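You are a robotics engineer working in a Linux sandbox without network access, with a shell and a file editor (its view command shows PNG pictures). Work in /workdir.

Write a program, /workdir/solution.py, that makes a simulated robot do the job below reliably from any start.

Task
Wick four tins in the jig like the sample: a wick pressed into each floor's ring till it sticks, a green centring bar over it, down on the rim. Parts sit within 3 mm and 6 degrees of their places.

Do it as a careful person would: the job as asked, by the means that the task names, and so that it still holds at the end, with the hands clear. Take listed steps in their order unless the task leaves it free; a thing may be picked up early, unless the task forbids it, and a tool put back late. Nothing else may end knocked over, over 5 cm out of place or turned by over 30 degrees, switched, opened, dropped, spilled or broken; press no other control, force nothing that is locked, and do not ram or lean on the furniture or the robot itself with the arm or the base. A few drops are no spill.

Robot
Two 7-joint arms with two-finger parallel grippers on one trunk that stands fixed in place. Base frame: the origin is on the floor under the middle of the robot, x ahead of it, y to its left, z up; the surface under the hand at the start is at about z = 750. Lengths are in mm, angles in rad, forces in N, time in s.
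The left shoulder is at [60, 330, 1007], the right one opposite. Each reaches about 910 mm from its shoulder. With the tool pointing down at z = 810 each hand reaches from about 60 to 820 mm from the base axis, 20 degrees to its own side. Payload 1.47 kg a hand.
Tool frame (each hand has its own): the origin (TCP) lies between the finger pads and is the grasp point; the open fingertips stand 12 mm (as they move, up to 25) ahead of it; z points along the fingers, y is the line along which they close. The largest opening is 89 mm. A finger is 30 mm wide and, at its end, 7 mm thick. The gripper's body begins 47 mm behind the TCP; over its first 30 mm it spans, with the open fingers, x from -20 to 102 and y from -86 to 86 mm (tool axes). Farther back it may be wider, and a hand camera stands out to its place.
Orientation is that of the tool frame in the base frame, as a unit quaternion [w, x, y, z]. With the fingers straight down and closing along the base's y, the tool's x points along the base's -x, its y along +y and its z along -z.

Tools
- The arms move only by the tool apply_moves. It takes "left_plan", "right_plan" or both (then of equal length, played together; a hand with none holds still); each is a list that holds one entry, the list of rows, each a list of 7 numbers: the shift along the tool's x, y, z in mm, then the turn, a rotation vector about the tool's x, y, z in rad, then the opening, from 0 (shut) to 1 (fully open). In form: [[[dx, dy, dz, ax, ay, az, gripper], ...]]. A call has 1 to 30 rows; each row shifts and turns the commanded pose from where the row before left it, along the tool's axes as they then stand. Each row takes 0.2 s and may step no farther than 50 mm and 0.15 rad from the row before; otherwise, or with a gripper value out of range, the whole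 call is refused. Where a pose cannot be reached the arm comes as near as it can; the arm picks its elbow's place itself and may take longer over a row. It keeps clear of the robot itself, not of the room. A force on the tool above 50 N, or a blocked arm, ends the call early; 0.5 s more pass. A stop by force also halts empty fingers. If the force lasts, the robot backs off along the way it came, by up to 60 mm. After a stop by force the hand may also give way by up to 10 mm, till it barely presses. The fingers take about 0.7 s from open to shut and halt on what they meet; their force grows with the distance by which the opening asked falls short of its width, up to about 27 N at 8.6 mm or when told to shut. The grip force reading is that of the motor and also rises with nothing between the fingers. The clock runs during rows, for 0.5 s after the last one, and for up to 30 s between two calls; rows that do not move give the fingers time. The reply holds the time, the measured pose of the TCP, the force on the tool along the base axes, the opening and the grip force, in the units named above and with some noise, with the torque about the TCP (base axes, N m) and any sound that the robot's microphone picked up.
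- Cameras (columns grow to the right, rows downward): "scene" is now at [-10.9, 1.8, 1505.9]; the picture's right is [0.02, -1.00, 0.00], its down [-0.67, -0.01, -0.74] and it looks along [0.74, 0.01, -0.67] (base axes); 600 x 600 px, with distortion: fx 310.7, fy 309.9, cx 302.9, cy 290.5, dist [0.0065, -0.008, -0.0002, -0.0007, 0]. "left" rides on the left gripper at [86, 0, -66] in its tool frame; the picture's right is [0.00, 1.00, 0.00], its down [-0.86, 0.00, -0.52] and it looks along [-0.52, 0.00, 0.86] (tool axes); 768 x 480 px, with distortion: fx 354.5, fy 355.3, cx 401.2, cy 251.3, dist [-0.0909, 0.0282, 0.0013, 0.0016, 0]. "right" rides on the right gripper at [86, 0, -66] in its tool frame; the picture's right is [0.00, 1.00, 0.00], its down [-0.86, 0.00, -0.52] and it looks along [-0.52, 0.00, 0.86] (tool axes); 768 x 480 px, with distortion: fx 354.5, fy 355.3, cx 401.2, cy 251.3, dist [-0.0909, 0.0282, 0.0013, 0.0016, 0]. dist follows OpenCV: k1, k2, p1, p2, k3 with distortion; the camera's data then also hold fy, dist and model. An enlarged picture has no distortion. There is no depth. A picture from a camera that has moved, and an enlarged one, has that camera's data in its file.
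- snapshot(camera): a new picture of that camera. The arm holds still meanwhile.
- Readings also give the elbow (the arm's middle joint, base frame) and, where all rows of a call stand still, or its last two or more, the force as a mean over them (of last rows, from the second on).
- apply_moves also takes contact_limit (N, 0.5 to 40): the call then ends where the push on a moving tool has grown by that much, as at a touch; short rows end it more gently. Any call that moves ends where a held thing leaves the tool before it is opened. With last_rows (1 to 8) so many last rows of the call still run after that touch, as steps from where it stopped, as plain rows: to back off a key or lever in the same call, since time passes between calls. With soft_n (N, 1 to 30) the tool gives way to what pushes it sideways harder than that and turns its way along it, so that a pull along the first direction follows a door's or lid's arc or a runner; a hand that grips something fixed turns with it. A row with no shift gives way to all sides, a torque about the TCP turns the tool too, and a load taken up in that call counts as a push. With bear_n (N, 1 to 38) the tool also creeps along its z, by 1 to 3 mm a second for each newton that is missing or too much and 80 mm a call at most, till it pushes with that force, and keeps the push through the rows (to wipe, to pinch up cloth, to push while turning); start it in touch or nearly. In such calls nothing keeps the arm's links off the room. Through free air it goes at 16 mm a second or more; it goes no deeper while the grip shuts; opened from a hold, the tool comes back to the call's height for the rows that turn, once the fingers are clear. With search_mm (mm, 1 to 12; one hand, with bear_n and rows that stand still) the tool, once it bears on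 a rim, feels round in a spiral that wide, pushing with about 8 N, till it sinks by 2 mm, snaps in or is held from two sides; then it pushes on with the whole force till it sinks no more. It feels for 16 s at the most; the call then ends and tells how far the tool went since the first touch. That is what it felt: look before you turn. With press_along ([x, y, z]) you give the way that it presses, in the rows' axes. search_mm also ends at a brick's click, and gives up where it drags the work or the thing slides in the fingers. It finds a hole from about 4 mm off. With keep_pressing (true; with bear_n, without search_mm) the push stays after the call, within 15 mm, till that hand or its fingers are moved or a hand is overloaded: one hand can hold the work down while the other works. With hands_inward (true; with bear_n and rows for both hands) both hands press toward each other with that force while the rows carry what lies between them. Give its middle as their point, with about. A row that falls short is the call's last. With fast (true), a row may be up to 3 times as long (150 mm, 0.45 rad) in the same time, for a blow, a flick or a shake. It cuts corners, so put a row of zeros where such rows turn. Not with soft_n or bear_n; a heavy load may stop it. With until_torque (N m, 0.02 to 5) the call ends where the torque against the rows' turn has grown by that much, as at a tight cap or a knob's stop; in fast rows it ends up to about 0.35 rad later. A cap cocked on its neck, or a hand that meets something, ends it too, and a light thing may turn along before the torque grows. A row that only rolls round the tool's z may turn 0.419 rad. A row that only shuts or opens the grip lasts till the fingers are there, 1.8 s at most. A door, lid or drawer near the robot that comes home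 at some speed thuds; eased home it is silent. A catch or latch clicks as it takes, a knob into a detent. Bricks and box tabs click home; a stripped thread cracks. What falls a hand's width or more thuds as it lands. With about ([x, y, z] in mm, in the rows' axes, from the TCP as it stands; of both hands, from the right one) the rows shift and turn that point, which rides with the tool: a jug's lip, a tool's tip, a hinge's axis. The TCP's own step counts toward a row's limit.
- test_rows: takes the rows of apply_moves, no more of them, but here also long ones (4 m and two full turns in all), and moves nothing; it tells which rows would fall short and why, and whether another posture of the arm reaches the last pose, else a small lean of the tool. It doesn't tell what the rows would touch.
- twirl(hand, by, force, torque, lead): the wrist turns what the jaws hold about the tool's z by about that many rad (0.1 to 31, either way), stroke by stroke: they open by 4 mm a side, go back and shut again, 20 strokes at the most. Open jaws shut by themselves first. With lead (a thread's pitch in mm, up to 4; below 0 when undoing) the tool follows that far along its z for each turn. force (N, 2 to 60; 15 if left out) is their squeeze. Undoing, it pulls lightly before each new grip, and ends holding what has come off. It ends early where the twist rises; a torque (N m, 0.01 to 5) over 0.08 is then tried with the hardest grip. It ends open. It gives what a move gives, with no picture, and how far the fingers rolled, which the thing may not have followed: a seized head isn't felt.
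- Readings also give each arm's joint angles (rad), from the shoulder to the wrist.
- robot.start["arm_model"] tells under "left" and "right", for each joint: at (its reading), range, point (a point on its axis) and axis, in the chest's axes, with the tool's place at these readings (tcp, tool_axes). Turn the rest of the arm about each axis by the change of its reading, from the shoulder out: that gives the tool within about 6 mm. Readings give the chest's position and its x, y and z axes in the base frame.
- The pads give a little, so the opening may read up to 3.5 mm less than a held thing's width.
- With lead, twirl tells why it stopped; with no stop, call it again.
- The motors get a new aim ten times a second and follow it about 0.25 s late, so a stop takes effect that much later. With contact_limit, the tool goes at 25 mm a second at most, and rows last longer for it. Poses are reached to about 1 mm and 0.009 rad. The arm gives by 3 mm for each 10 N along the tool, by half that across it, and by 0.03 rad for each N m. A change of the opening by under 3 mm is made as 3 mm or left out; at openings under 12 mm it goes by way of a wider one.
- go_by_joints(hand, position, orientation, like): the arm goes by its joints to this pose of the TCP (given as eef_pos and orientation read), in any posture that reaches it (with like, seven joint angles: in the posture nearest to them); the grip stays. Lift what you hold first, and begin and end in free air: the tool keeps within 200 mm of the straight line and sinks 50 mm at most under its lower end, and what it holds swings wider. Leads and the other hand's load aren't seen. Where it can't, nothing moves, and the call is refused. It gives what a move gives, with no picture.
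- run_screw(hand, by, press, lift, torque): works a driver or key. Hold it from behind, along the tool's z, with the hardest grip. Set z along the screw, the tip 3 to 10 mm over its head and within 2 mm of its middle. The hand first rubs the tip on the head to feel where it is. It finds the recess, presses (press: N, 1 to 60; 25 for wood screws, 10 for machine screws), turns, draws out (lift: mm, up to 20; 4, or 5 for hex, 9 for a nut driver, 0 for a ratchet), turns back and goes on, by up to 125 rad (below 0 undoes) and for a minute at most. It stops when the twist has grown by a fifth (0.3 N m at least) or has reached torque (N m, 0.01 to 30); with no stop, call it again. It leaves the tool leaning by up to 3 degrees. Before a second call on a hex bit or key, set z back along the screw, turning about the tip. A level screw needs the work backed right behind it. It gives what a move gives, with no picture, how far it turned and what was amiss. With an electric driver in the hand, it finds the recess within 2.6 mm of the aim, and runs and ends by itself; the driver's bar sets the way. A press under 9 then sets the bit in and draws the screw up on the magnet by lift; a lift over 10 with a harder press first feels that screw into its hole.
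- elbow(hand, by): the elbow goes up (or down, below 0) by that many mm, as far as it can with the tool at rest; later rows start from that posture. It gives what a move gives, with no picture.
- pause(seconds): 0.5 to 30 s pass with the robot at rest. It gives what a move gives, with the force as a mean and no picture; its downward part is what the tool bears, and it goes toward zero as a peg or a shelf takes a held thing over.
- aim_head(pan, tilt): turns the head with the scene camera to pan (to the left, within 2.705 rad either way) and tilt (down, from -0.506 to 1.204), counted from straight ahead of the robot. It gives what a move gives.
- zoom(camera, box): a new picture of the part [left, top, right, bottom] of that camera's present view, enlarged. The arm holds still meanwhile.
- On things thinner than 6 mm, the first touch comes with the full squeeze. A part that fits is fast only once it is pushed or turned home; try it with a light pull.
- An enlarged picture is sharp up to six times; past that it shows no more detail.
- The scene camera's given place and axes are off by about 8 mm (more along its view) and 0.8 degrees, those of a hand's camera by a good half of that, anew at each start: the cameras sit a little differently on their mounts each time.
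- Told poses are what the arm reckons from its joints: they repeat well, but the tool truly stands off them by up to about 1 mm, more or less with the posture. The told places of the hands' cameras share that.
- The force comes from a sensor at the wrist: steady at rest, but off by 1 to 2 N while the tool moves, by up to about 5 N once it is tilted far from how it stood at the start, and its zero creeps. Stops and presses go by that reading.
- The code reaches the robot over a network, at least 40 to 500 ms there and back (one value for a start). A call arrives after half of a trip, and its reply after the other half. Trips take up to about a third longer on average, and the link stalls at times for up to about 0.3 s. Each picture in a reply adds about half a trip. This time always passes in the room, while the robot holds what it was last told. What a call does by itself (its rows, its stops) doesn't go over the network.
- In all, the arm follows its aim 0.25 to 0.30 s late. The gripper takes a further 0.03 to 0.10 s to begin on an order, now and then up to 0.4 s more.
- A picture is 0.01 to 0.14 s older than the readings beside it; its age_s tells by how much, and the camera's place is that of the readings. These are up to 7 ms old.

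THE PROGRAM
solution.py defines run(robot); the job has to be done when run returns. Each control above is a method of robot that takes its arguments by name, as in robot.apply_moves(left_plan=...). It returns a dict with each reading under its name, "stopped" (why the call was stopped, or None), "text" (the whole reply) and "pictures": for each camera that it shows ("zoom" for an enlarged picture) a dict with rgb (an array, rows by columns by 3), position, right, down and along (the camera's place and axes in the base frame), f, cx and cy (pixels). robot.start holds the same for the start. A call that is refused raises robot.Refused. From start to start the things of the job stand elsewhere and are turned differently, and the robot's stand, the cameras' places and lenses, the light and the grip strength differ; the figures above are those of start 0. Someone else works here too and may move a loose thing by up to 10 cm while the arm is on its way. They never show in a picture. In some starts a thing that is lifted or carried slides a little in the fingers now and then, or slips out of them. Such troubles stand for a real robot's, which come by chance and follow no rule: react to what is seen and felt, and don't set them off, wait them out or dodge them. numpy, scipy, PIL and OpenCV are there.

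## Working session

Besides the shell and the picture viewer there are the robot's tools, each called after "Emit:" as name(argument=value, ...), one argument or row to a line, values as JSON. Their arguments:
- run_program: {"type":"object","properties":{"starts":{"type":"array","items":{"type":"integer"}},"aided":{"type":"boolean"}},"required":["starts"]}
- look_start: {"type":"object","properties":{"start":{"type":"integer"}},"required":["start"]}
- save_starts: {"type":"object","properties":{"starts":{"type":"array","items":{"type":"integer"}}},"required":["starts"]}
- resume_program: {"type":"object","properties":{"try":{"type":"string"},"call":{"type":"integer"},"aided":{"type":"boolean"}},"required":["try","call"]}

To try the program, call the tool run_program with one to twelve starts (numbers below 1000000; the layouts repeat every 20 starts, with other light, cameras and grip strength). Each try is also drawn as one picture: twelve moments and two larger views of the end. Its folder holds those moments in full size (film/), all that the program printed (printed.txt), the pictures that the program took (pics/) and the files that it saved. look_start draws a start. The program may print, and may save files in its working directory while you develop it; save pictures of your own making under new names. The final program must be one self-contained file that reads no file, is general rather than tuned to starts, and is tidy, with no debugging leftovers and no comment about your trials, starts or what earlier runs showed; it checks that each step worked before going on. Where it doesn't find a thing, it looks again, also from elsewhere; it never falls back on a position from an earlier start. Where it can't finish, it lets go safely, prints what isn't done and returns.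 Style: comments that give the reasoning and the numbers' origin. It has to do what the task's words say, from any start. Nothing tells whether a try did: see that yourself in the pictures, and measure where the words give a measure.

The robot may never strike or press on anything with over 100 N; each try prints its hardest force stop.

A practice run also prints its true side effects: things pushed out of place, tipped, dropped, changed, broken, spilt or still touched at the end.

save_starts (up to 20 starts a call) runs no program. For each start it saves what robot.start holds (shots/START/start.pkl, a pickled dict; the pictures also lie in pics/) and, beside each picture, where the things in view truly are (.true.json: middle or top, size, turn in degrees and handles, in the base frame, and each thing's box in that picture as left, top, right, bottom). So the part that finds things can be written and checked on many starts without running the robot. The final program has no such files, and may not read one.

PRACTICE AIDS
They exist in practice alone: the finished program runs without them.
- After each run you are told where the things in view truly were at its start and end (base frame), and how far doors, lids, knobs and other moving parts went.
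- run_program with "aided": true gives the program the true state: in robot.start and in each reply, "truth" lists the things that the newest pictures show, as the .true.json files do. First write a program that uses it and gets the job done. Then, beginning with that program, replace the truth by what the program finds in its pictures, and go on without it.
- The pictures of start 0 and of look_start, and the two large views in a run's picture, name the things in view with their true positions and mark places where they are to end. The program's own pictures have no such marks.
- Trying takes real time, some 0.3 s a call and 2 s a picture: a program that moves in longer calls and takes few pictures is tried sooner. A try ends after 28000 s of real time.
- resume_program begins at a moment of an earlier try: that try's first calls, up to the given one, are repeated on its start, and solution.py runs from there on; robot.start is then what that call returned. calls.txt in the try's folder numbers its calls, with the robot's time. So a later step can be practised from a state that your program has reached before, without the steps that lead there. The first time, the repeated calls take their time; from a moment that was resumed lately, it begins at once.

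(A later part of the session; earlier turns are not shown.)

```bash
cd /workdir; sed -n 1,400p src/p5_job.py
```

```text
# ------------------------------------------------------------------------------------- the job

ROUNDS = 36                                 # of looking and working, before giving up
SWING_HEIGHT = 230.                         # of the TCP: it may sink 50 mm, and a wick hangs 75 mm under it
SCAN_HEIGHT = 290.                          # of the camera: a stick is then three pixels wide
# Camera places from the jig's middle. The first set shows twice over where parts are laid out,
# the others also where one may have been pushed or have fallen.
SCAN_SPOTS = [(-30, 380), (-200, 330), (-190, 120), (-10, 110), (-110, 0), (20, -70), (50, -210),
              (-190, -150), (-150, -330), (10, -350)]
MORE_LEFT = [(-70, -150), (70, 20), (-260, 0), (-80, 230), (50, 250), (-120, 480)]
MORE_RIGHT = [(-60, -60), (70, -300), (-240, -280), (-70, -470)]
# The hand's turn, height and lean: the camera has to see the jig from all sides.
CALIBRATION_POSES = [(3.14, 150, .4), (4.2, 130, 0), (3.14, 125, 0), (2.2, 130, 0), (1.4, 180, -.3), (.7, 150, 0)]
SEAT = {TIN: 0., WICK: TIN_FLOOR, BAR: TIN_HEIGHT - BOSS}       # of each foot over the tin's
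PRESS = 2.                                  # N: takes the sticker; from 4 N the stick may slide in the pads
PADS_MEET = .4                              # along the tool's y: one finger leads a little
PULL, PULLS = 2.8, 8                        # shows clearly, yet leaves the tin deep in its pocket; tries

Grasp = namedtuple('Grasp', 'tool jaws width')
cost_of = itemgetter(0)


def released(width):
    """Only a little wider: farther open, the fingertips could catch inside a rim."""
    return max(width + 8, 16.)


def grasps(part):
    """Sets of equally good grasps with level jaws, each with a penalty for being unusual. Costs
    only rank the choices: 35 is as bad as grazing a neighbour."""
    kind, pose = part.kind, part.pose
    upright = pose.tilt < .05
    leans = np.arange(0, .56, .05) if upright and kind is not BAR else np.arange(-.9, .56, .1 + .05 * (not upright))

    def grasp(point, yaw, lean, jaws, width):
        R = attitude(yaw, lean)
        return Grasp(Pose(point - PINCH * R[:, 2], R), jaws, width)

    if kind is BAR:
        level = abs(pose.R[2, 0]) < .15
        for quarter, lean, slide, narrow in product(range(0, 4, 1 if level else 2), leans, (0, 9, -9, 22, -22), (0, 1)):
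            yaw, penalty = pose.yaw + quarter * np.pi / 2, 30 * abs(lean) + abs(slide) + 8 * narrow
            if quarter % 2 == 0:                # across its middle, the fingertips 2.6 mm over a rim
                point = part.middle + slide * pose.R[:, 0] + 8 * UP
                yield penalty, [grasp(point, yaw, lean, 28. if narrow else kind.jaws, kind.width)]
            elif abs(slide) < 10 and not narrow:        # by its ends, so that leaning rolls it
                yield penalty + 40, [grasp(part.middle + slide * heading(yaw), yaw, lean, 89., 2 * BAR_HALF)]
        return
    yaws = [np.arange(36) * np.pi / 18] if upright else [[pose.yaw], [pose.yaw + np.pi]]
    pinches = sorted(kind.pinches) if part.lies_flat else kind.pinches  # its tab props the stick up
    for (rank, pinch), lean, some, narrow in product(enumerate(pinches), leans, yaws, (0, 1)):
        jaws = kind.width + 10 if narrow else kind.jaws
        yield (15 * rank + 40 * abs(lean) + 8 * narrow,
               [grasp(pose(pinch * UP), yaw, lean, jaws, kind.width) for yaw in some])


def righting_lean(kind, hold, width):
    """The hand's lean that best rights a held part. Past -0.95 the wrist comes near the table,
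    and past 0.56 the camera does."""
    up = hold.R[:, 2]
    if kind is BAR and width < BAR_HALF:        # held across, it can only be levelled
        up = np.cross(hold.R[:, 0], Y) * np.sign(-hold.R[0, 0])
    return np.clip(np.arctan2(-up[0], -up[2]), -.95, .56)


class Pocket:
    def __init__(self, centre):
        self.centre, self.floor, self.parts = centre, None, {}
        self.pressed = False                # its wick is pressed in, and nothing has come near it since
        self.tested = False                 # and it has held a pull
        self.misplaced = None               # the kind that a close look has found off its place
        self.stick = np.zeros(3)            # where the stick stands, from the tin's axis

    def place_of(self, kind):
        """Wick and bar go by the tin, which has a millimetre of play in the pocket."""
        base = self.parts[TIN].pose if TIN in self.parts and kind is not TIN else self.floor
        return Pose(base.p + SEAT[kind] * UP, self.floor.R)

    def seats(self, part, slack=1.):
        """Whether the part sits in its place here, level to within 4 degrees. A bar's roll shows
        poorly, but one that is down on the rim at both ends has none."""
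        offset, pose = part.pose.p - self.place_of(part.kind).p, part.pose
        level = abs(pose.R[2, 0]) < .07 and pose.tilt < (.2 if part.kind is BAR else .07)
        return level and np.hypot(*offset[:2]) < slack * part.kind.play and abs(offset[2]) < 3

    def done(self, kind):
        return kind in self.parts and (kind is not WICK or self.pressed)

    def ready_for(self, kind):
        return all(map(self.done, ORDER[:ORDER.index(kind)]))


class Job:
    def __init__(self, robot):
        self.left, self.right = Arm(robot, 'left'), Arm(robot, 'right')
        self.arm = self.right               # the one that is out over the table
        self.table, self.jig = TABLE, None
        # Filled in this order, or in the reverse one for tins, nothing is carried over a full pocket.
        self.pockets = [Pocket(c) for c in sorted(pocket_centres(), key=lambda c: (-c[1], -c[0]))]
        self.loose, self.fixtures, self.first_places = [], [], []
        self.failures = []                  # the hand's poses in picks that came to nothing
        self.held = self.hold = None        # the part in the fingers, and its pose in the tool frame

    # ---- getting about

    def blocks(self, *but):
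        parts = self.loose + [part for pocket in self.pockets for part in pocket.parts.values()]
        return self.fixtures + [block_round(part) for part in parts if part not in but]

    def route(self, goal):
        """Empty, the hand goes above everything; loaded, by the lowest way, lest a part fall far."""
        arm = self.arm
        points = hand_points(max(arm.opening, 89 * arm.grip))
        if self.held:
            points = np.concatenate([points, self.hold(hull_points(self.held.kind))])
            step, bulges, floor, blocks = 20., (0, 50, -50, 110, -110), SPARE, self.blocks(self.held)
        else:
            step, bulges, floor, blocks = 40., (0,), TALLEST, []
        routes = []
        for bulge in bulges:
            poses = arm.path(goal, step, bulge)
            z = np.array([pose.p[2] + lift_needed(pose(points), blocks, self.table + floor) for pose in poses])
            z = np.maximum(ndimage.maximum_filter1d(z, 3), min(arm.aim.p[2], goal.p[2]))    # corners get cut
            z[[0, -1]] = np.maximum(z[[0, -1]], [arm.aim.p[2], goal.p[2]])
            rows = np.arange(len(z))
            z = np.max(z - 25 * np.abs(rows - rows[:, None]), 1)    # no steeper than 25 mm a row
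            poses = [Pose(at(pose.p, height), pose.R) for pose, height in zip(poses, z)]
            beyond = sum(not arm.reaches(pose) for pose in poses)
            routes.append((np.sum(z - z.min() + 30) + 1000 * beyond, poses))
        return min(routes, key=cost_of)[1]

    def travel(self, goal):
        arm, poses = self.arm, self.route(goal)
        if poses[0].p[2] > arm.aim.p[2] + 1:
            arm.rise(poses[0].p[2] - arm.aim.p[2])
        if not arm.follow(poses[1:]):
            arm.change_posture(poses[-1], self.table + SWING_HEIGHT)
        if arm.aim.p[2] > goal.p[2] + 1:
            arm.line(goal, 25.)

    def use(self, arm):
        """The other arm goes out to its own side, away from the work."""
        if arm is not self.arm:
            self.travel(self.arm.posed(np.array([230., 560. * self.arm.sign, 1080.]), .7))
            self.arm = arm

    def hover(self, tool):
        return Pose(at(tool.p, max(self.table + 130, tool.p[2] + 50)), tool.R)

    # ---- choosing how to hold a part

    def stance(self, arm, part, grasp, blocks):
        """What it costs to have the hand there, for tight room, an awkward turn and earlier failures,
        and the grasp, raised as far as it takes to keep the fingertips off what the part lies on."""
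        tool, jaws, width = grasp
        if not (arm.reaches(tool) and arm.reaches(self.hover(tool))):
            return np.inf, None
        tips = tool(np.concatenate(finger_boxes(width) + finger_boxes(jaws)))
        sink = max(max(part.points[:, 2].min(), self.table) + .8 - tips[:, 2].min(), 0)
        tool = tool.moved(sink * UP)
        points = tool(np.concatenate([hand_points(jaws), hand_points(width)]))
        gap = clearance(points, [block for block in blocks if beside(tool.p[None], block)[0] < 300])
        if sink > (5 if part.kind is WICK else 12) or gap < .5 or points[:, 2].min() < self.table + .5:
            return np.inf, None
        failed = sum(np.linalg.norm(old.p - tool.p) < 15 and abs(old.R[:, 1] @ tool.R[:, 1]) > .95
                     for old in self.failures)
        cost = np.interp(gap, [0, 3, 10], [35, 7, 0]) + 2 * abs(arm.turn_of(tool) - part.kind.turn) + 40 * failed
        return cost, Grasp(tool, jaws, width)

    def stances_at(self, arm, part, hold, width, goal):
        """Costs and poses for setting the part down at the goal, the easiest first."""
        hosts = [host for pocket in self.pockets if apart(pocket.floor.p, goal.p) < 5 for host in pocket.parts.values()]
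        if goal.tilt > .05:                     # not yet to be righted
            yaw, lean = yaw_and_lean(goal.R @ hold.R.T)
            yaws = yaw + np.linspace(-.8, .8, 5)
        else:
            lean, turns = righting_lean(part.kind, hold, width), 4 if hosts and part.kind is BAR else 24
            yaws = goal.yaw + np.arange(turns) * 2 * np.pi / turns      # bars go square to the jig
            tilt = Pose(goal.p, attitude(0, lean) @ hold.R).tilt
            halfway = np.pi / 2 * (part.kind is BAR and part.pose.tilt > 2.4)   # from its back onto its side
            if min(tilt, abs(tilt - halfway)) > (.1 if hosts else part.kind.topple):
                return []
        blocks, options = self.blocks(part, *hosts), []
        for yaw in yaws:
            tool = Pose(goal.p, attitude(yaw, lean))
            there = Part(part.kind, tool * hold)
            shift = goal.p - at(there.pose.p, there.points[:, 2].min())
            there.pose = there.pose.moved(shift)
            cost, grasp = self.stance(arm, there, Grasp(tool.moved(shift), released(width), width), blocks)
            options += [(cost + 100 * abs(there.pose.tilt - goal.tilt), grasp.tool)] if grasp else []
        return sorted(options, key=cost_of)

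    def choose_grasp(self, arm, part, goals):
        """The best grasp from which the part can be set down at one of the goals, and that goal."""
        blocks, best = self.blocks(part, *self.tins_round(part)), (np.inf, None, None)
        for penalty, options in sorted(grasps(part), key=cost_of):
            if penalty > best[0]:
                break
            cost, grasp = min((self.stance(arm, part, grasp, blocks) for grasp in options), key=cost_of)
            for goal in goals if cost + penalty < best[0] else []:
                stances = self.stances_at(arm, part, grasp.tool.inverse() * part.pose, grasp.width, goal)
                if stances:
                    best = min(best, (cost + penalty + stances[0][0], grasp, goal), key=cost_of)
                    break
        return best[1:]

    def tins_round(self, part):
        """The tin in whose middle a wick stands, if any: the fingers have room in its mouth."""
        return [pocket.parts[TIN] for pocket in self.pockets
                if part.kind is WICK and TIN in pocket.parts and pocket.seats(part, 2.)]

    def free_spots(self, part, wanted=70.):
        """Bare table for a part: between the places where parts first stood, clear of all else."""
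        places = [first.pose.p for first in self.first_places]
        plate = [Block(first.pose, np.full(2, 30.), 30., self.table + PLATE_TOP)
                 for first in self.first_places if first.kind is WICK]
        spots = np.array([at(a + s * (b - a), self.table) for a, b in combinations(places, 2)
                          for s in np.linspace(0, 1, 6)]).reshape(-1, 3)
        room = np.min([beside(spots, block) for block in self.blocks(part) + plate], 0)
        beyond = np.maximum(np.linalg.norm((spots - self.left.shoulder)[:, :2], axis=1) - 620, 0)
        cost = np.linalg.norm(spots - part.pose.p, axis=1) + 5 * np.maximum(wanted - room, 0) + 10 * beyond
        chosen = []
        for k in np.argsort(cost):
            if room[k] > 42 and all(apart(spots[k], other.p) > 30 for other in chosen):
                chosen.append(Pose(spots[k]))
        return chosen[:6]

    # ---- looking

    def scan(self, arm, spots, height=SCAN_HEIGHT):
        self.use(arm)
        arm.grip, views = 0., []
        for spot in spots:
            self.travel(arm.viewpoint(at(spot, self.table + height)))
            views.append(arm.look())
        return views

    def circle_jig(self, arm, jig):
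        self.use(arm)
        arm.grip, views = 0., []
        for turn, height, lean in CALIBRATION_POSES:
            self.travel(arm.nearest(at(jig.p, TABLE + height), turn, lean))
            views.append(arm.look())
        return views

    def find_and_calibrate(self):
        for x in (480, 580, 400):
            views = self.scan(self.left, [(x, y) for y in (400, 140, -120)], 430)
            for jig in find_jig(Plan(views, (250, -400), (900, 650)), TABLE):
                jig, fix, support = calibrate(self.circle_jig(self.left, jig), jig, 10.)
                if support > .5:
                    self.left.fix, self.table = fix, jig.p[2] - JIG_TOP
                    self.right.fix = calibrate(self.circle_jig(self.right, jig), jig, .3)[1]
                    self.place_jig(jig)
                    return
        raise Mishap('the jig was not found')

    def place_jig(self, jig):
        self.jig = jig
        for pocket in self.pockets:
            pocket.floor = jig * Pose(pocket.centre - (JIG_TOP - POCKET_FLOOR) * UP)
        self.fixtures = [Block(jig, np.full(2, JIG_HALF), 8., jig.p[2]),
                         Block(Pose(jig.p + SAMPLE_PLACE), SAMPLE_HALF, 8., self.table + TALLEST)]

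    def follow_jig(self, views, tins, guess):
        """The jig slides at 2 to 3 N, so it creeps as tins go in. Tells whether it was seen."""
        for view in views:
            view.rims = [tin.pose(TIN_HEIGHT * UP) for tin in tins]
        jig, support = fit_flat(views, jig_outline_with(tins, guess), guess, (4., 2., 1.))
        if support > .4:
            self.place_jig(jig)
        return support > .4

    def take_stock(self, number):
        """Finds everything anew, and sorts the parts into those in their places and the rest.
        Each round looks from slightly different places, lest a misreading repeat itself."""
        middle = (self.jig.p + 15 * heading(2.4 * number))[:2]
        views = self.scan(self.left, middle + SCAN_SPOTS)
        stock = Stock(views, self.jig)
        if not (self.follow_jig(views, stock.of(TIN), self.jig)
                or any(self.follow_jig(views, stock.of(TIN), jig) for jig in find_jig(stock.plan, self.table))):
            raise Mishap('the jig is not where it was')
        stock = stock.refined(views, self.jig)
        if not stock.complete():
            views += self.scan(self.left, middle + MORE_LEFT)
            views += self.scan(self.right, middle + MORE_RIGHT)
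            stock = stock.refined(views, self.jig)
        self.loose = list(stock.parts)
        for pocket in self.pockets:
            pocket.parts = {}
            for part in stock.parts:            # tins, then wicks, then bars; from afar with more slack
                next_in_order = len(pocket.parts) == ORDER.index(part.kind)
                if next_in_order and part.kind is not pocket.misplaced and pocket.seats(part, 2.):
                    self.enter(part, pocket)
            pocket.pressed, pocket.misplaced = pocket.pressed and WICK in pocket.parts, None
        self.first_places = self.first_places or [Part(part.kind, part.pose) for part in self.loose]

    def enter(self, part, pocket):
        """In its place, a part's height is known better than a picture tells it."""
        part.pose = Pose(at(part.pose.p, pocket.place_of(part.kind).p[2]), rot(part.pose.yaw * UP))
        self.loose = [other for other in self.loose if other is not part]
        pocket.parts[part.kind] = part

    def look_at(self, part, pinched=False):
        """An enlarged picture of a part. Of a wick between the fingers, only the foot shows."""
        points = part.points
        if pinched and part.kind is WICK:
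            points = points[hull_points(WICK)[:, 2] < 25]
        view = self.arm.look(points)
        view.rims = [tin.pose(TIN_HEIGHT * UP) for tin in self.tins_round(part)]
        if self.held and self.held.kind is not part.kind:
            view.hide((self.arm.pose * self.hold)(hull_points(self.held.kind)))
        for pocket in self.pockets:
            if BAR in pocket.parts and (part.kind is TIN or pinched and part.kind is WICK):
                view.hide(pocket.parts[BAR].points)
        return view

    def measure(self, part, where, reach=4., pinched=False):
        """Looks closely at a part where it is thought to be, and corrects its place. In a tin, a
        wick's tab is hidden and its tip is easily taken for the rim, so only its sides count."""
        outline = shaft_outline if self.tins_round(part) else OUTLINES[part.kind]
        view = self.look_at(part, pinched)
        pose, support = fit_flat([view], outline, part.pose, (reach, 2.5, 1.5, 1.))
        if support < .3:
            raise Mishap(f'the {part.kind.name} is not {where}')
        part.pose = pose
        return view

    def off_centre(self, tin):
        """How far a tin on a pocket's floor stands from its middle; zero if that cannot be seen."""
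        view = self.measure(tin, 'in its pocket')
        view.rims = [tin.pose(TIN_HEIGHT * UP)]
        middle, support = fit_flat([view], mouth_outline, tin.pose, (2., 1.2, .7))
        return (tin.pose.p - middle.p) * (support > .6)

    def sight(self, tin):
        """Where a tin's foot is, height and all: the rim's size in the picture tells."""
        x, support = fit([self.look_at(tin)], tin_outline, tin.pose.moved, [2, 2, 4], (4., 2., 1., .7))
        if support < .3:
            raise Mishap('the tin is not seen in its pocket')
        return tin.pose.p + x

    def survey(self, pocket, parts):
        """Finds what stands in a tin. A picture tells only how far to the side of the rim's middle
        the stick is, so two are taken from sides well apart, and each is set by the rim in it."""
        arm, tin, views = self.arm, parts[TIN], []
        for turn in sorted((.8, 2.1), key=lambda turn: abs(turn - arm.turn_of(arm.aim))):
            self.travel(arm.nearest(at(tin.pose.p, self.table + 145), turn, 0))
            views.append(arm.look(np.concatenate([part.points for part in parts.values()])))
            seen, support = fit_flat(views[-1:], tin_outline, tin.pose, (4., 2.5, 1.5, .8))
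            if support < .3:
                raise Mishap('the tin is not in its pocket')
            tin.pose = seen if len(views) == 1 else tin.pose
            views[-1].origin += tin.pose.p - seen.p
        parts[WICK].pose = pocket.place_of(WICK)
        for kind, fitter, outline in (WICK, fit_flat, shaft_outline), (BAR, fit_free, bar_outline):
            if kind in parts:
                parts[kind].pose, support = fitter(views, outline, parts[kind].pose, (4., 2.5, 1.5, .8))
                if support < .3:
                    raise Mishap(f'the {kind.name} is not in its place')
        pocket.stick = at(parts[WICK].pose.p - tin.pose.p, 0)

    def check_hold(self):
        """Sees how the part lies in the fingers now. The pads have some play to the side, and it
        may have slid down. A swivel looks much like a slide, so it has to fit clearly better, and
        with so many ways tried, chance alone gives a support of 0.3."""
        kind, now, pinch = self.held.kind, self.arm.pose * self.hold, self.arm.pose(PINCH * UP)
        view, across = self.look_at(Part(kind, now), pinched=True), self.arm.pose.R[:, 1]
        directions = np.array([np.cross(across, UP), across, -UP])
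        spread = [.4 if kind is WICK else 2, 1.5, 2]    # a tab is too small to tell its distance

        def attempt(slide, swivel):
            def place(x):
                return now.moved(x[:3] @ directions - slide * UP, swivel * (1 + x[3]) * across, pinch)
            x, support = fit([view], OUTLINES[kind], place, spread + [.4], (2.5, 1.5, 1., .7))
            return support - .15 * bool(swivel), place(x)

        options = [attempt(0, 0)]
        if options[0][0] < .75:
            options += [attempt(slide, swivel) for slide in range(0, 22, 3) for swivel in (0, .1, -.1)]
        support, now = max(options, key=lambda option: option[0])
        if support < .45:
            raise Mishap(f'the {kind.name} is not seen in the fingers')
        self.hold = self.arm.pose.inverse() * now

    # ---- taking and putting

    def approach(self, part, grasp):
        """Comes down round the part with open fingers, gently, in case something has been moved."""
        arm, relative = self.arm, part.pose.inverse() * grasp.tool

        def fresh(*how):
            yaw = part.pose.yaw
            self.measure(part, *how)
            if part.kind is not BAR and part.pose.tilt < .05:   # a round thing's turn means nothing
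                part.pose = part.pose.moved(0, (yaw - part.pose.yaw) * UP)
            return part.pose * relative

        arm.grip = grasp.jaws / 89
        self.travel(self.hover(grasp.tool))
```

```bash
cd /workdir; sed -n 400,736p src/p5_job.py
```

```text
        self.travel(self.hover(grasp.tool))
        if arm.wound_up():
            with suppress(Mishap):
                arm.change_posture(arm.aim, self.table + SWING_HEIGHT)
        tool = fresh('where it was', 7.)
        arm.line(Pose(at(tool.p, arm.aim.p[2] - 15), tool.R))
        feel = 3. * part.lies_flat              # so thin a stick is caught only with the tips on the table
        if arm.line(tool.moved(-feel * UP), 20., contact_limit=5) or feel:
            if arm.pose.p[2] > tool.p[2] + 3.5:
                raise Mishap(f'the hand met something on its way to the {part.kind.name}')
            relative = part.pose.inverse() * Pose(at(tool.p, arm.pose.p[2]), tool.R)
        if not self.tins_round(part):
            tool = fresh('between the fingers', 4., True)
        if apart(tool.p, arm.pose.p) > 1.5:
            arm.settle(tool)

    def close_on(self, part, width):
        """Shuts the fingers, and notes the part's pose in the tool frame: they centre and square it."""
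        arm = self.arm
        arm.jaws(0.)
        if abs(arm.opening - width) > min(4, width / 2):
            raise Mishap(f'the fingers missed the {part.kind.name}')
        hold = arm.pose.inverse() * part.pose
        axis, flank = hold.R[:, 2], hold.R[:, np.argmax(np.abs(hold.R[1]))]
        across = flank * np.sign(flank[1]) if part.kind is BAR else unit(Y - axis[1] * axis)
        hold = hold.moved(0, rotvec(swing_onto(across, Y)), PINCH * UP)
        self.held, self.hold = part, hold.moved(-Part(part.kind, hold).middle[1] * Y)

    def pick(self, part, grasp):
        self.failures.append(grasp.tool)
        self.approach(part, grasp)
        self.close_on(part, grasp.width)
        self.failures.pop()

    def hand_for(self, foot):
        """The hand's pose at which the held part stands upright at `foot`, with no needless turn."""
        now = self.arm.pose * self.hold
        return Pose(foot, swing_onto(now.R[:, 2], UP) @ now.R) * self.hold.inverse()

    def carry(self, goal, above):
        """To the easiest stance that the arm gets to without a change of posture, if there is one."""
        tools = [tool for _, tool in self.stances_at(self.arm, self.held, self.hold, self.arm.opening, goal)]
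        if not tools:
            raise Mishap(f'there is no room for the hand with the {self.held.kind.name}')
        direct = (tool for tool in tools if self.arm.can_follow(self.route(tool.moved(above * UP)) + [tool]))
        tool = next(direct, tools[0])
        self.travel(tool.moved(above * UP))
        return tool

    def bring(self, pocket, above):
        place = pocket.place_of(self.held.kind)
        self.carry(place, above)
        self.check_hold()
        self.arm.settle(self.hand_for(place.p + above * UP))

    def lower(self, height, step, limit=3.):
        """Takes the held part's foot straight down to this height, or till it meets something.
        Gives how far it stayed above."""
        arm = self.arm
        arm.line(arm.aim.moved((height - (arm.aim * self.hold).p[2]) * UP), step, contact_limit=limit)
        return (arm.pose * self.hold).p[2] - height

    def let_go(self, part, level):
        """Opens, and notes that the part will stand at this level."""
        now = self.arm.pose * self.hold
        part.pose, self.held = Pose(at(now.p, level), rot(now.yaw * UP)), None
        self.arm.jaws(released(self.arm.opening) / 89)

    def seat(self, part, pocket):
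        """Rises, and sees that the part and all else in the pocket have stayed in their places."""
        self.arm.line(self.hover(self.arm.aim), 20.)
        parts = {**pocket.parts, part.kind: part}
        if part.kind is TIN:
            self.measure(part, 'in its place')
            tins = [other.parts[TIN] for other in self.pockets if TIN in other.parts]
            self.follow_jig([self.arm.look()], tins + [part], self.jig)
        else:
            self.survey(pocket, parts)
        for part in parts.values():
            if not pocket.seats(part):
                pocket.misplaced = part.kind
                raise Mishap(f'the {part.kind.name} is off its place')
            self.enter(part, pocket)

    def put_down(self, spot):
        """Feels for the table, as the part may have slid in the fingers."""
        self.arm.line(self.carry(spot, 2 * SPARE).moved(-15 * UP), 2., contact_limit=3.)
        self.let_go(self.held, self.table)
        self.arm.line(self.hover(self.arm.aim), 20.)

    def ways_up(self, part):
        """Sets of goals for a part that is to stand free on the table, the most direct first."""
        yield self.free_spots(part)
        if part.lies_flat:
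            # It has to be taken square from above, and no lean of the hand then rights it. Tilted
            # by 0.7 and let go with its tab just inside an empty tin, it comes to lean on the rim.
            mouths = [pocket.floor.p + 45 * UP for pocket in self.pockets if list(pocket.parts) == [TIN]]
            if not mouths:
                return
            yield [Pose(p, rot((self.left.azimuth(p) + aside) * UP) @ rot(.7 * Y))
                   for aside in (0, 1.2, -1.2) for p in mouths]
        # Else as it lies, with room all round and its top toward the left shoulder.
        top = bearing(part.pose.R[:, 1 if part.pose.tilt > 2.4 else 2])
        yield [Pose(spot.p, rot((bearing(self.left.shoulder - spot.p) - top) * UP) @ part.pose.R)
               for spot in self.free_spots(part, 160.)]

    def shift(self, part):
        """Takes a part a step toward standing free, with whichever arm can. Tells whether one could."""
        for goals, arm in product(self.ways_up(part), (self.left, self.right)):
            grasp, goal = self.choose_grasp(arm, part, goals)
            if grasp:
                self.use(arm)
                self.pick(part, grasp)
                self.put_down(goal)
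                return True
        return False

    def strays(self):
        """The loose parts that lie askew or on the jig, from the top down."""
        return [part for kind in (BAR, TIN, WICK) for part in self.loose
                if part.kind is kind and (part.pose.tilt > .05 or part.pose.p[2] > self.table + PLATE_TOP + 2)]

    def crowding(self):
        """The loose parts that may keep the hand from a stray one, the closest first."""
        gaps = [(beside(part.points, block_round(stray)).min(), part)
                for stray in self.strays() for part in self.loose if part is not stray]
        return [part for gap, part in sorted(gaps, key=cost_of) if gap < 50]

    def standing(self, kind):
        return [part for part in self.loose if part.kind is kind and part.pose.tilt < .05]

    def fetch(self, kind, pocket):
        """Takes a loose part of the kind with the left hand, the handiest first."""
        for part in sorted(self.standing(kind), key=lambda part: 2 * apart(part.pose.p, self.jig.p)
                           + apart(part.pose.p, self.left.shoulder)):
            grasp = self.choose_grasp(self.left, part, [pocket.place_of(kind)])[0]
            if (not grasp or grasp.width > 70) and self.shift(part):    # by its ends, a bar can't be seated
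                grasp = self.choose_grasp(self.left, part, [pocket.place_of(kind)])[0]
            if grasp:
                self.use(self.left)
                self.pick(part, grasp)
                return part
        raise Mishap(f'neither hand gets at a {kind.name}')

    # ---- the three steps

    def set_tin(self, pocket):
        """A tin has 1 mm of play. In the middle of it, it gives way to a nudge on its wick."""
        tin, floor = self.fetch(TIN, pocket), pocket.floor.p[2]
        self.bring(pocket, JIG_TOP - POCKET_FLOOR + SPARE)
        for tries_left in reversed(range(5)):
            if self.lower(floor - .5, 1.5, 8.) > JIG_TOP - POCKET_FLOOR - CHAMFER:
                raise Mishap('the tin does not go into its pocket')
            tin.pose = Pose(at((self.arm.pose * self.hold).p, floor))
            off = self.off_centre(tin)
            if np.linalg.norm(off) < .4 or not tries_left:
                break
            self.arm.line(self.arm.aim.moved(3.5 * UP - .8 * off))
        self.let_go(tin, floor)
        self.seat(tin, pocket)

    def press_into_ring(self, pocket):
        """The ring leaves the tab 0.9 mm of play. The fingers open while they still press, since
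        easing off with the stick in them tends to peel the sticker."""
        wick, level, idle = self.held, pocket.place_of(WICK).p[2], self.arm.force[2]
        if self.lower(level + 4.5, 2.5) > 2.5:
            raise Mishap('the wick meets something in its tin')
        self.measure(pocket.parts[TIN], 'in its pocket')
        self.arm.settle(self.hand_for(pocket.place_of(WICK).p + 2 * UP), .4, .003)
        self.arm.press(PRESS, idle)
        if abs((self.arm.pose * self.hold).p[2] - level) > 3:
            raise Mishap('the wick does not bear on the floor of its tin')
        self.let_go(wick, level)

    def line_up(self, wick, tin):
        """The shutting pads push the stick to their middle, and its tin with it. A push against the
        pocket's wall peels the sticker, so the hand goes where the tin will end up clear of it."""
        arm, across = self.arm, self.arm.pose.R[:, 1]
        self.measure(wick, 'between the fingers', 3.)
        miss = (wick.pose.p - self.off_centre(tin) - arm.pose.p) @ across - PADS_MEET
        arm.settle(Pose(arm.pose.p + miss * across, arm.aim.R), .4)

    def lifts_tin(self, tin):
        """A light pull on the wick: one that sticks takes its tin along. Rubbing on the pocket's
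        wall would peel it too, so the pull goes toward the pocket's middle."""
        arm = self.arm
        start, off, before = arm.pose.p, self.off_centre(tin), self.sight(tin)
        arm.line(Pose(start + PULL * UP - off, arm.aim.R))
        return self.sight(tin)[2] - before[2] > max(arm.pose.p[2] - start[2], 2.) / 2

    def find_tab(self):
        """Sees where the tab of the wick in the fingers truly is, if the tin's wall allows."""
        wick = Part(WICK, self.arm.pose * self.hold)
        pose, support = fit_flat([self.look_at(wick, pinched=True)], wick_outline, wick.pose, (2., 1.2, .7))
        if support > .4:
            self.hold = self.arm.pose.inverse() * pose

    def set_wick(self, pocket):
        """Presses a wick in, or takes hold of one that stands in its ring, and tries it by a pull.

        The sticker peels off at the least push on the stick, so a wick that holds is let go with
        its tin hanging free. The pull itself may peel it, so if the tries run out, the last thing
        done is a press.
        """
        wick = pocket.parts.get(WICK)
        if wick:
            grasp = self.choose_grasp(self.left, wick, [pocket.place_of(WICK)])[0]
            if not grasp:
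                raise Mishap('there is no room for the hand at a wick')
            self.use(self.left)
            self.approach(wick, grasp)
        else:
            wick = self.fetch(WICK, pocket)
            self.bring(pocket, TIN_HEIGHT - TIN_FLOOR + SPARE)
            self.press_into_ring(pocket)
        for _ in range(PULLS):
            self.line_up(wick, pocket.parts[TIN])
            self.close_on(wick, WICK.width)
            pocket.tested = self.lifts_tin(pocket.parts[TIN])
            if pocket.tested:
                self.let_go(wick, pocket.place_of(WICK).p[2])
                break
            self.arm.rise(3.5)
            self.find_tab()
            self.press_into_ring(pocket)
        self.seat(wick, pocket)
        pocket.pressed = True

    def set_bar(self, pocket):
        """The hole leaves the stick 1.5 mm of play. With the stick's tip just inside the wide funnel
        under it, the bar is lined up; then it comes down in short moves, each steering the next."""
        bar, tin, tip = self.fetch(BAR, pocket), pocket.parts[TIN], TIN_FLOOR + WICK_LENGTH - SEAT[BAR]
        self.bring(pocket, tip + SPARE)
        self.lower(pocket.place_of(BAR).p[2] + tip + 5, 3.)
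        seat = self.sight(tin) + pocket.stick + SEAT[BAR] * UP
        pocket.pressed = False              # a brush of the hole is too light to be felt

        def thread(offset, step):
            return self.arm.line(self.hand_for(seat + offset), step, contact_limit=3.)

        self.arm.settle(self.hand_for(seat + (tip - 2) * UP), .4)
        if any(thread(above * UP, 3.) for above in (tip - 10, tip - 22)):
            raise Mishap('the bar does not go over its wick')
        # The boss has 1 mm of play along the bar, so it has to go toward the tin's middle. Where it
        # lands on the rim, it is raised clear, set over by less than that play, and tried again.
        along = (self.arm.pose * self.hold).R[:, 0]
        off = -pocket.stick @ along
        for shift in off / 2, off - .8, off + .8, off - 1.6, off + 1.6:
            thread(shift * along + (BOSS + 3.5) * UP, 3.)
            thread(shift * along - UP, 1.2)
            if (self.arm.pose * self.hold).p[2] < seat[2] + 3:
                break
        else:
            raise Mishap('the bar does not go down on the rim')
        self.let_go(bar, seat[2])
        self.seat(bar, pocket)

    # ---- the whole

    def steps_left(self):
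        """Tins, wicks, bars, and last another try at each wick that a bar has gone over."""
        steps = [(kind, pocket) for kind in ORDER for pocket in self.pockets[::-1 if kind is TIN else 1]
                 if not pocket.done(kind)]
        return sorted(steps, key=lambda step: BAR in step[1].parts)

    def can_do(self, kind, pocket):
        in_the_way = any(np.min(np.linalg.norm((part.points - pocket.floor.p)[:, :2], axis=1)) < MOUTH
                         for part in self.loose)
        return pocket.ready_for(kind) and not in_the_way and (kind in pocket.parts or self.standing(kind))

    def holding(self):
        return self.held and self.arm.opening > self.held.kind.width / 2

    def unload(self):
        """Puts what is held on a free spot, else straight down. A wick that is down in its tin
        stays there, since the tin may hang on it."""
        part = self.held
        part.pose = self.arm.pose * self.hold
        if part.kind is WICK and any(np.linalg.norm(part.pose.p - pocket.floor.p) < 12 for pocket in self.pockets):
            return
        for spot in self.free_spots(part):
            with suppress(Mishap):
                if self.holding():
                    self.put_down(spot)
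        if self.holding():
            self.lower(self.table, 3.)

    def free_hand(self):
        """After a mishap: lets go safely, and rises."""
        arm = self.arm
        for pocket in self.pockets:             # what was carried may have struck a wick
            pocket.pressed &= not self.held or apart(arm.pose.p, pocket.floor.p) > 80
        with suppress(Mishap):
            if self.holding():
                self.unload()
        self.held = None
        with suppress(Mishap):
            if arm.grip == 0 and arm.opening > 1:
                arm.jaws(released(arm.opening) / 89)
        with suppress(Mishap):
            arm.rise(max(self.table + 130 - arm.aim.p[2], 0), 20.)

    def work(self):
        """Each round begins with a fresh look, so the last one checks the finished job."""
        steps, idle = {TIN: self.set_tin, WICK: self.set_wick, BAR: self.set_bar}, 0
        for number in range(ROUNDS):
            try:
                if not self.jig:
                    self.find_and_calibrate()
                self.take_stock(number)
                if not self.steps_left() or idle == 2:
                    return
                if any(map(self.shift, self.strays())):
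                    continue
                idle += 1
                for kind, pocket in self.steps_left():
                    if self.can_do(kind, pocket):
                        idle = 0
                        steps[kind](pocket)
                if idle and any(map(self.shift, self.crowding())):
                    idle = 0
            except (Mishap, ValueError) as mishap:      # ValueError: a picture with nothing to measure
                print(f'Looking again: {mishap}.')
                self.free_hand()

    def report(self):
        left = [f'{kind.name} {self.pockets.index(pocket) + 1}' for kind, pocket in self.steps_left()]
        print('Not done: ' + ', '.join(left) if left else 'All four tins are wicked.')
        for number, pocket in enumerate(self.pockets, 1):
            if pocket.done(WICK) and not pocket.tested:
                print(f'Wick {number} is pressed in, but has not held a pull.')


def run(robot):
    job = Job(robot)
    job.work()
    job.report()
```

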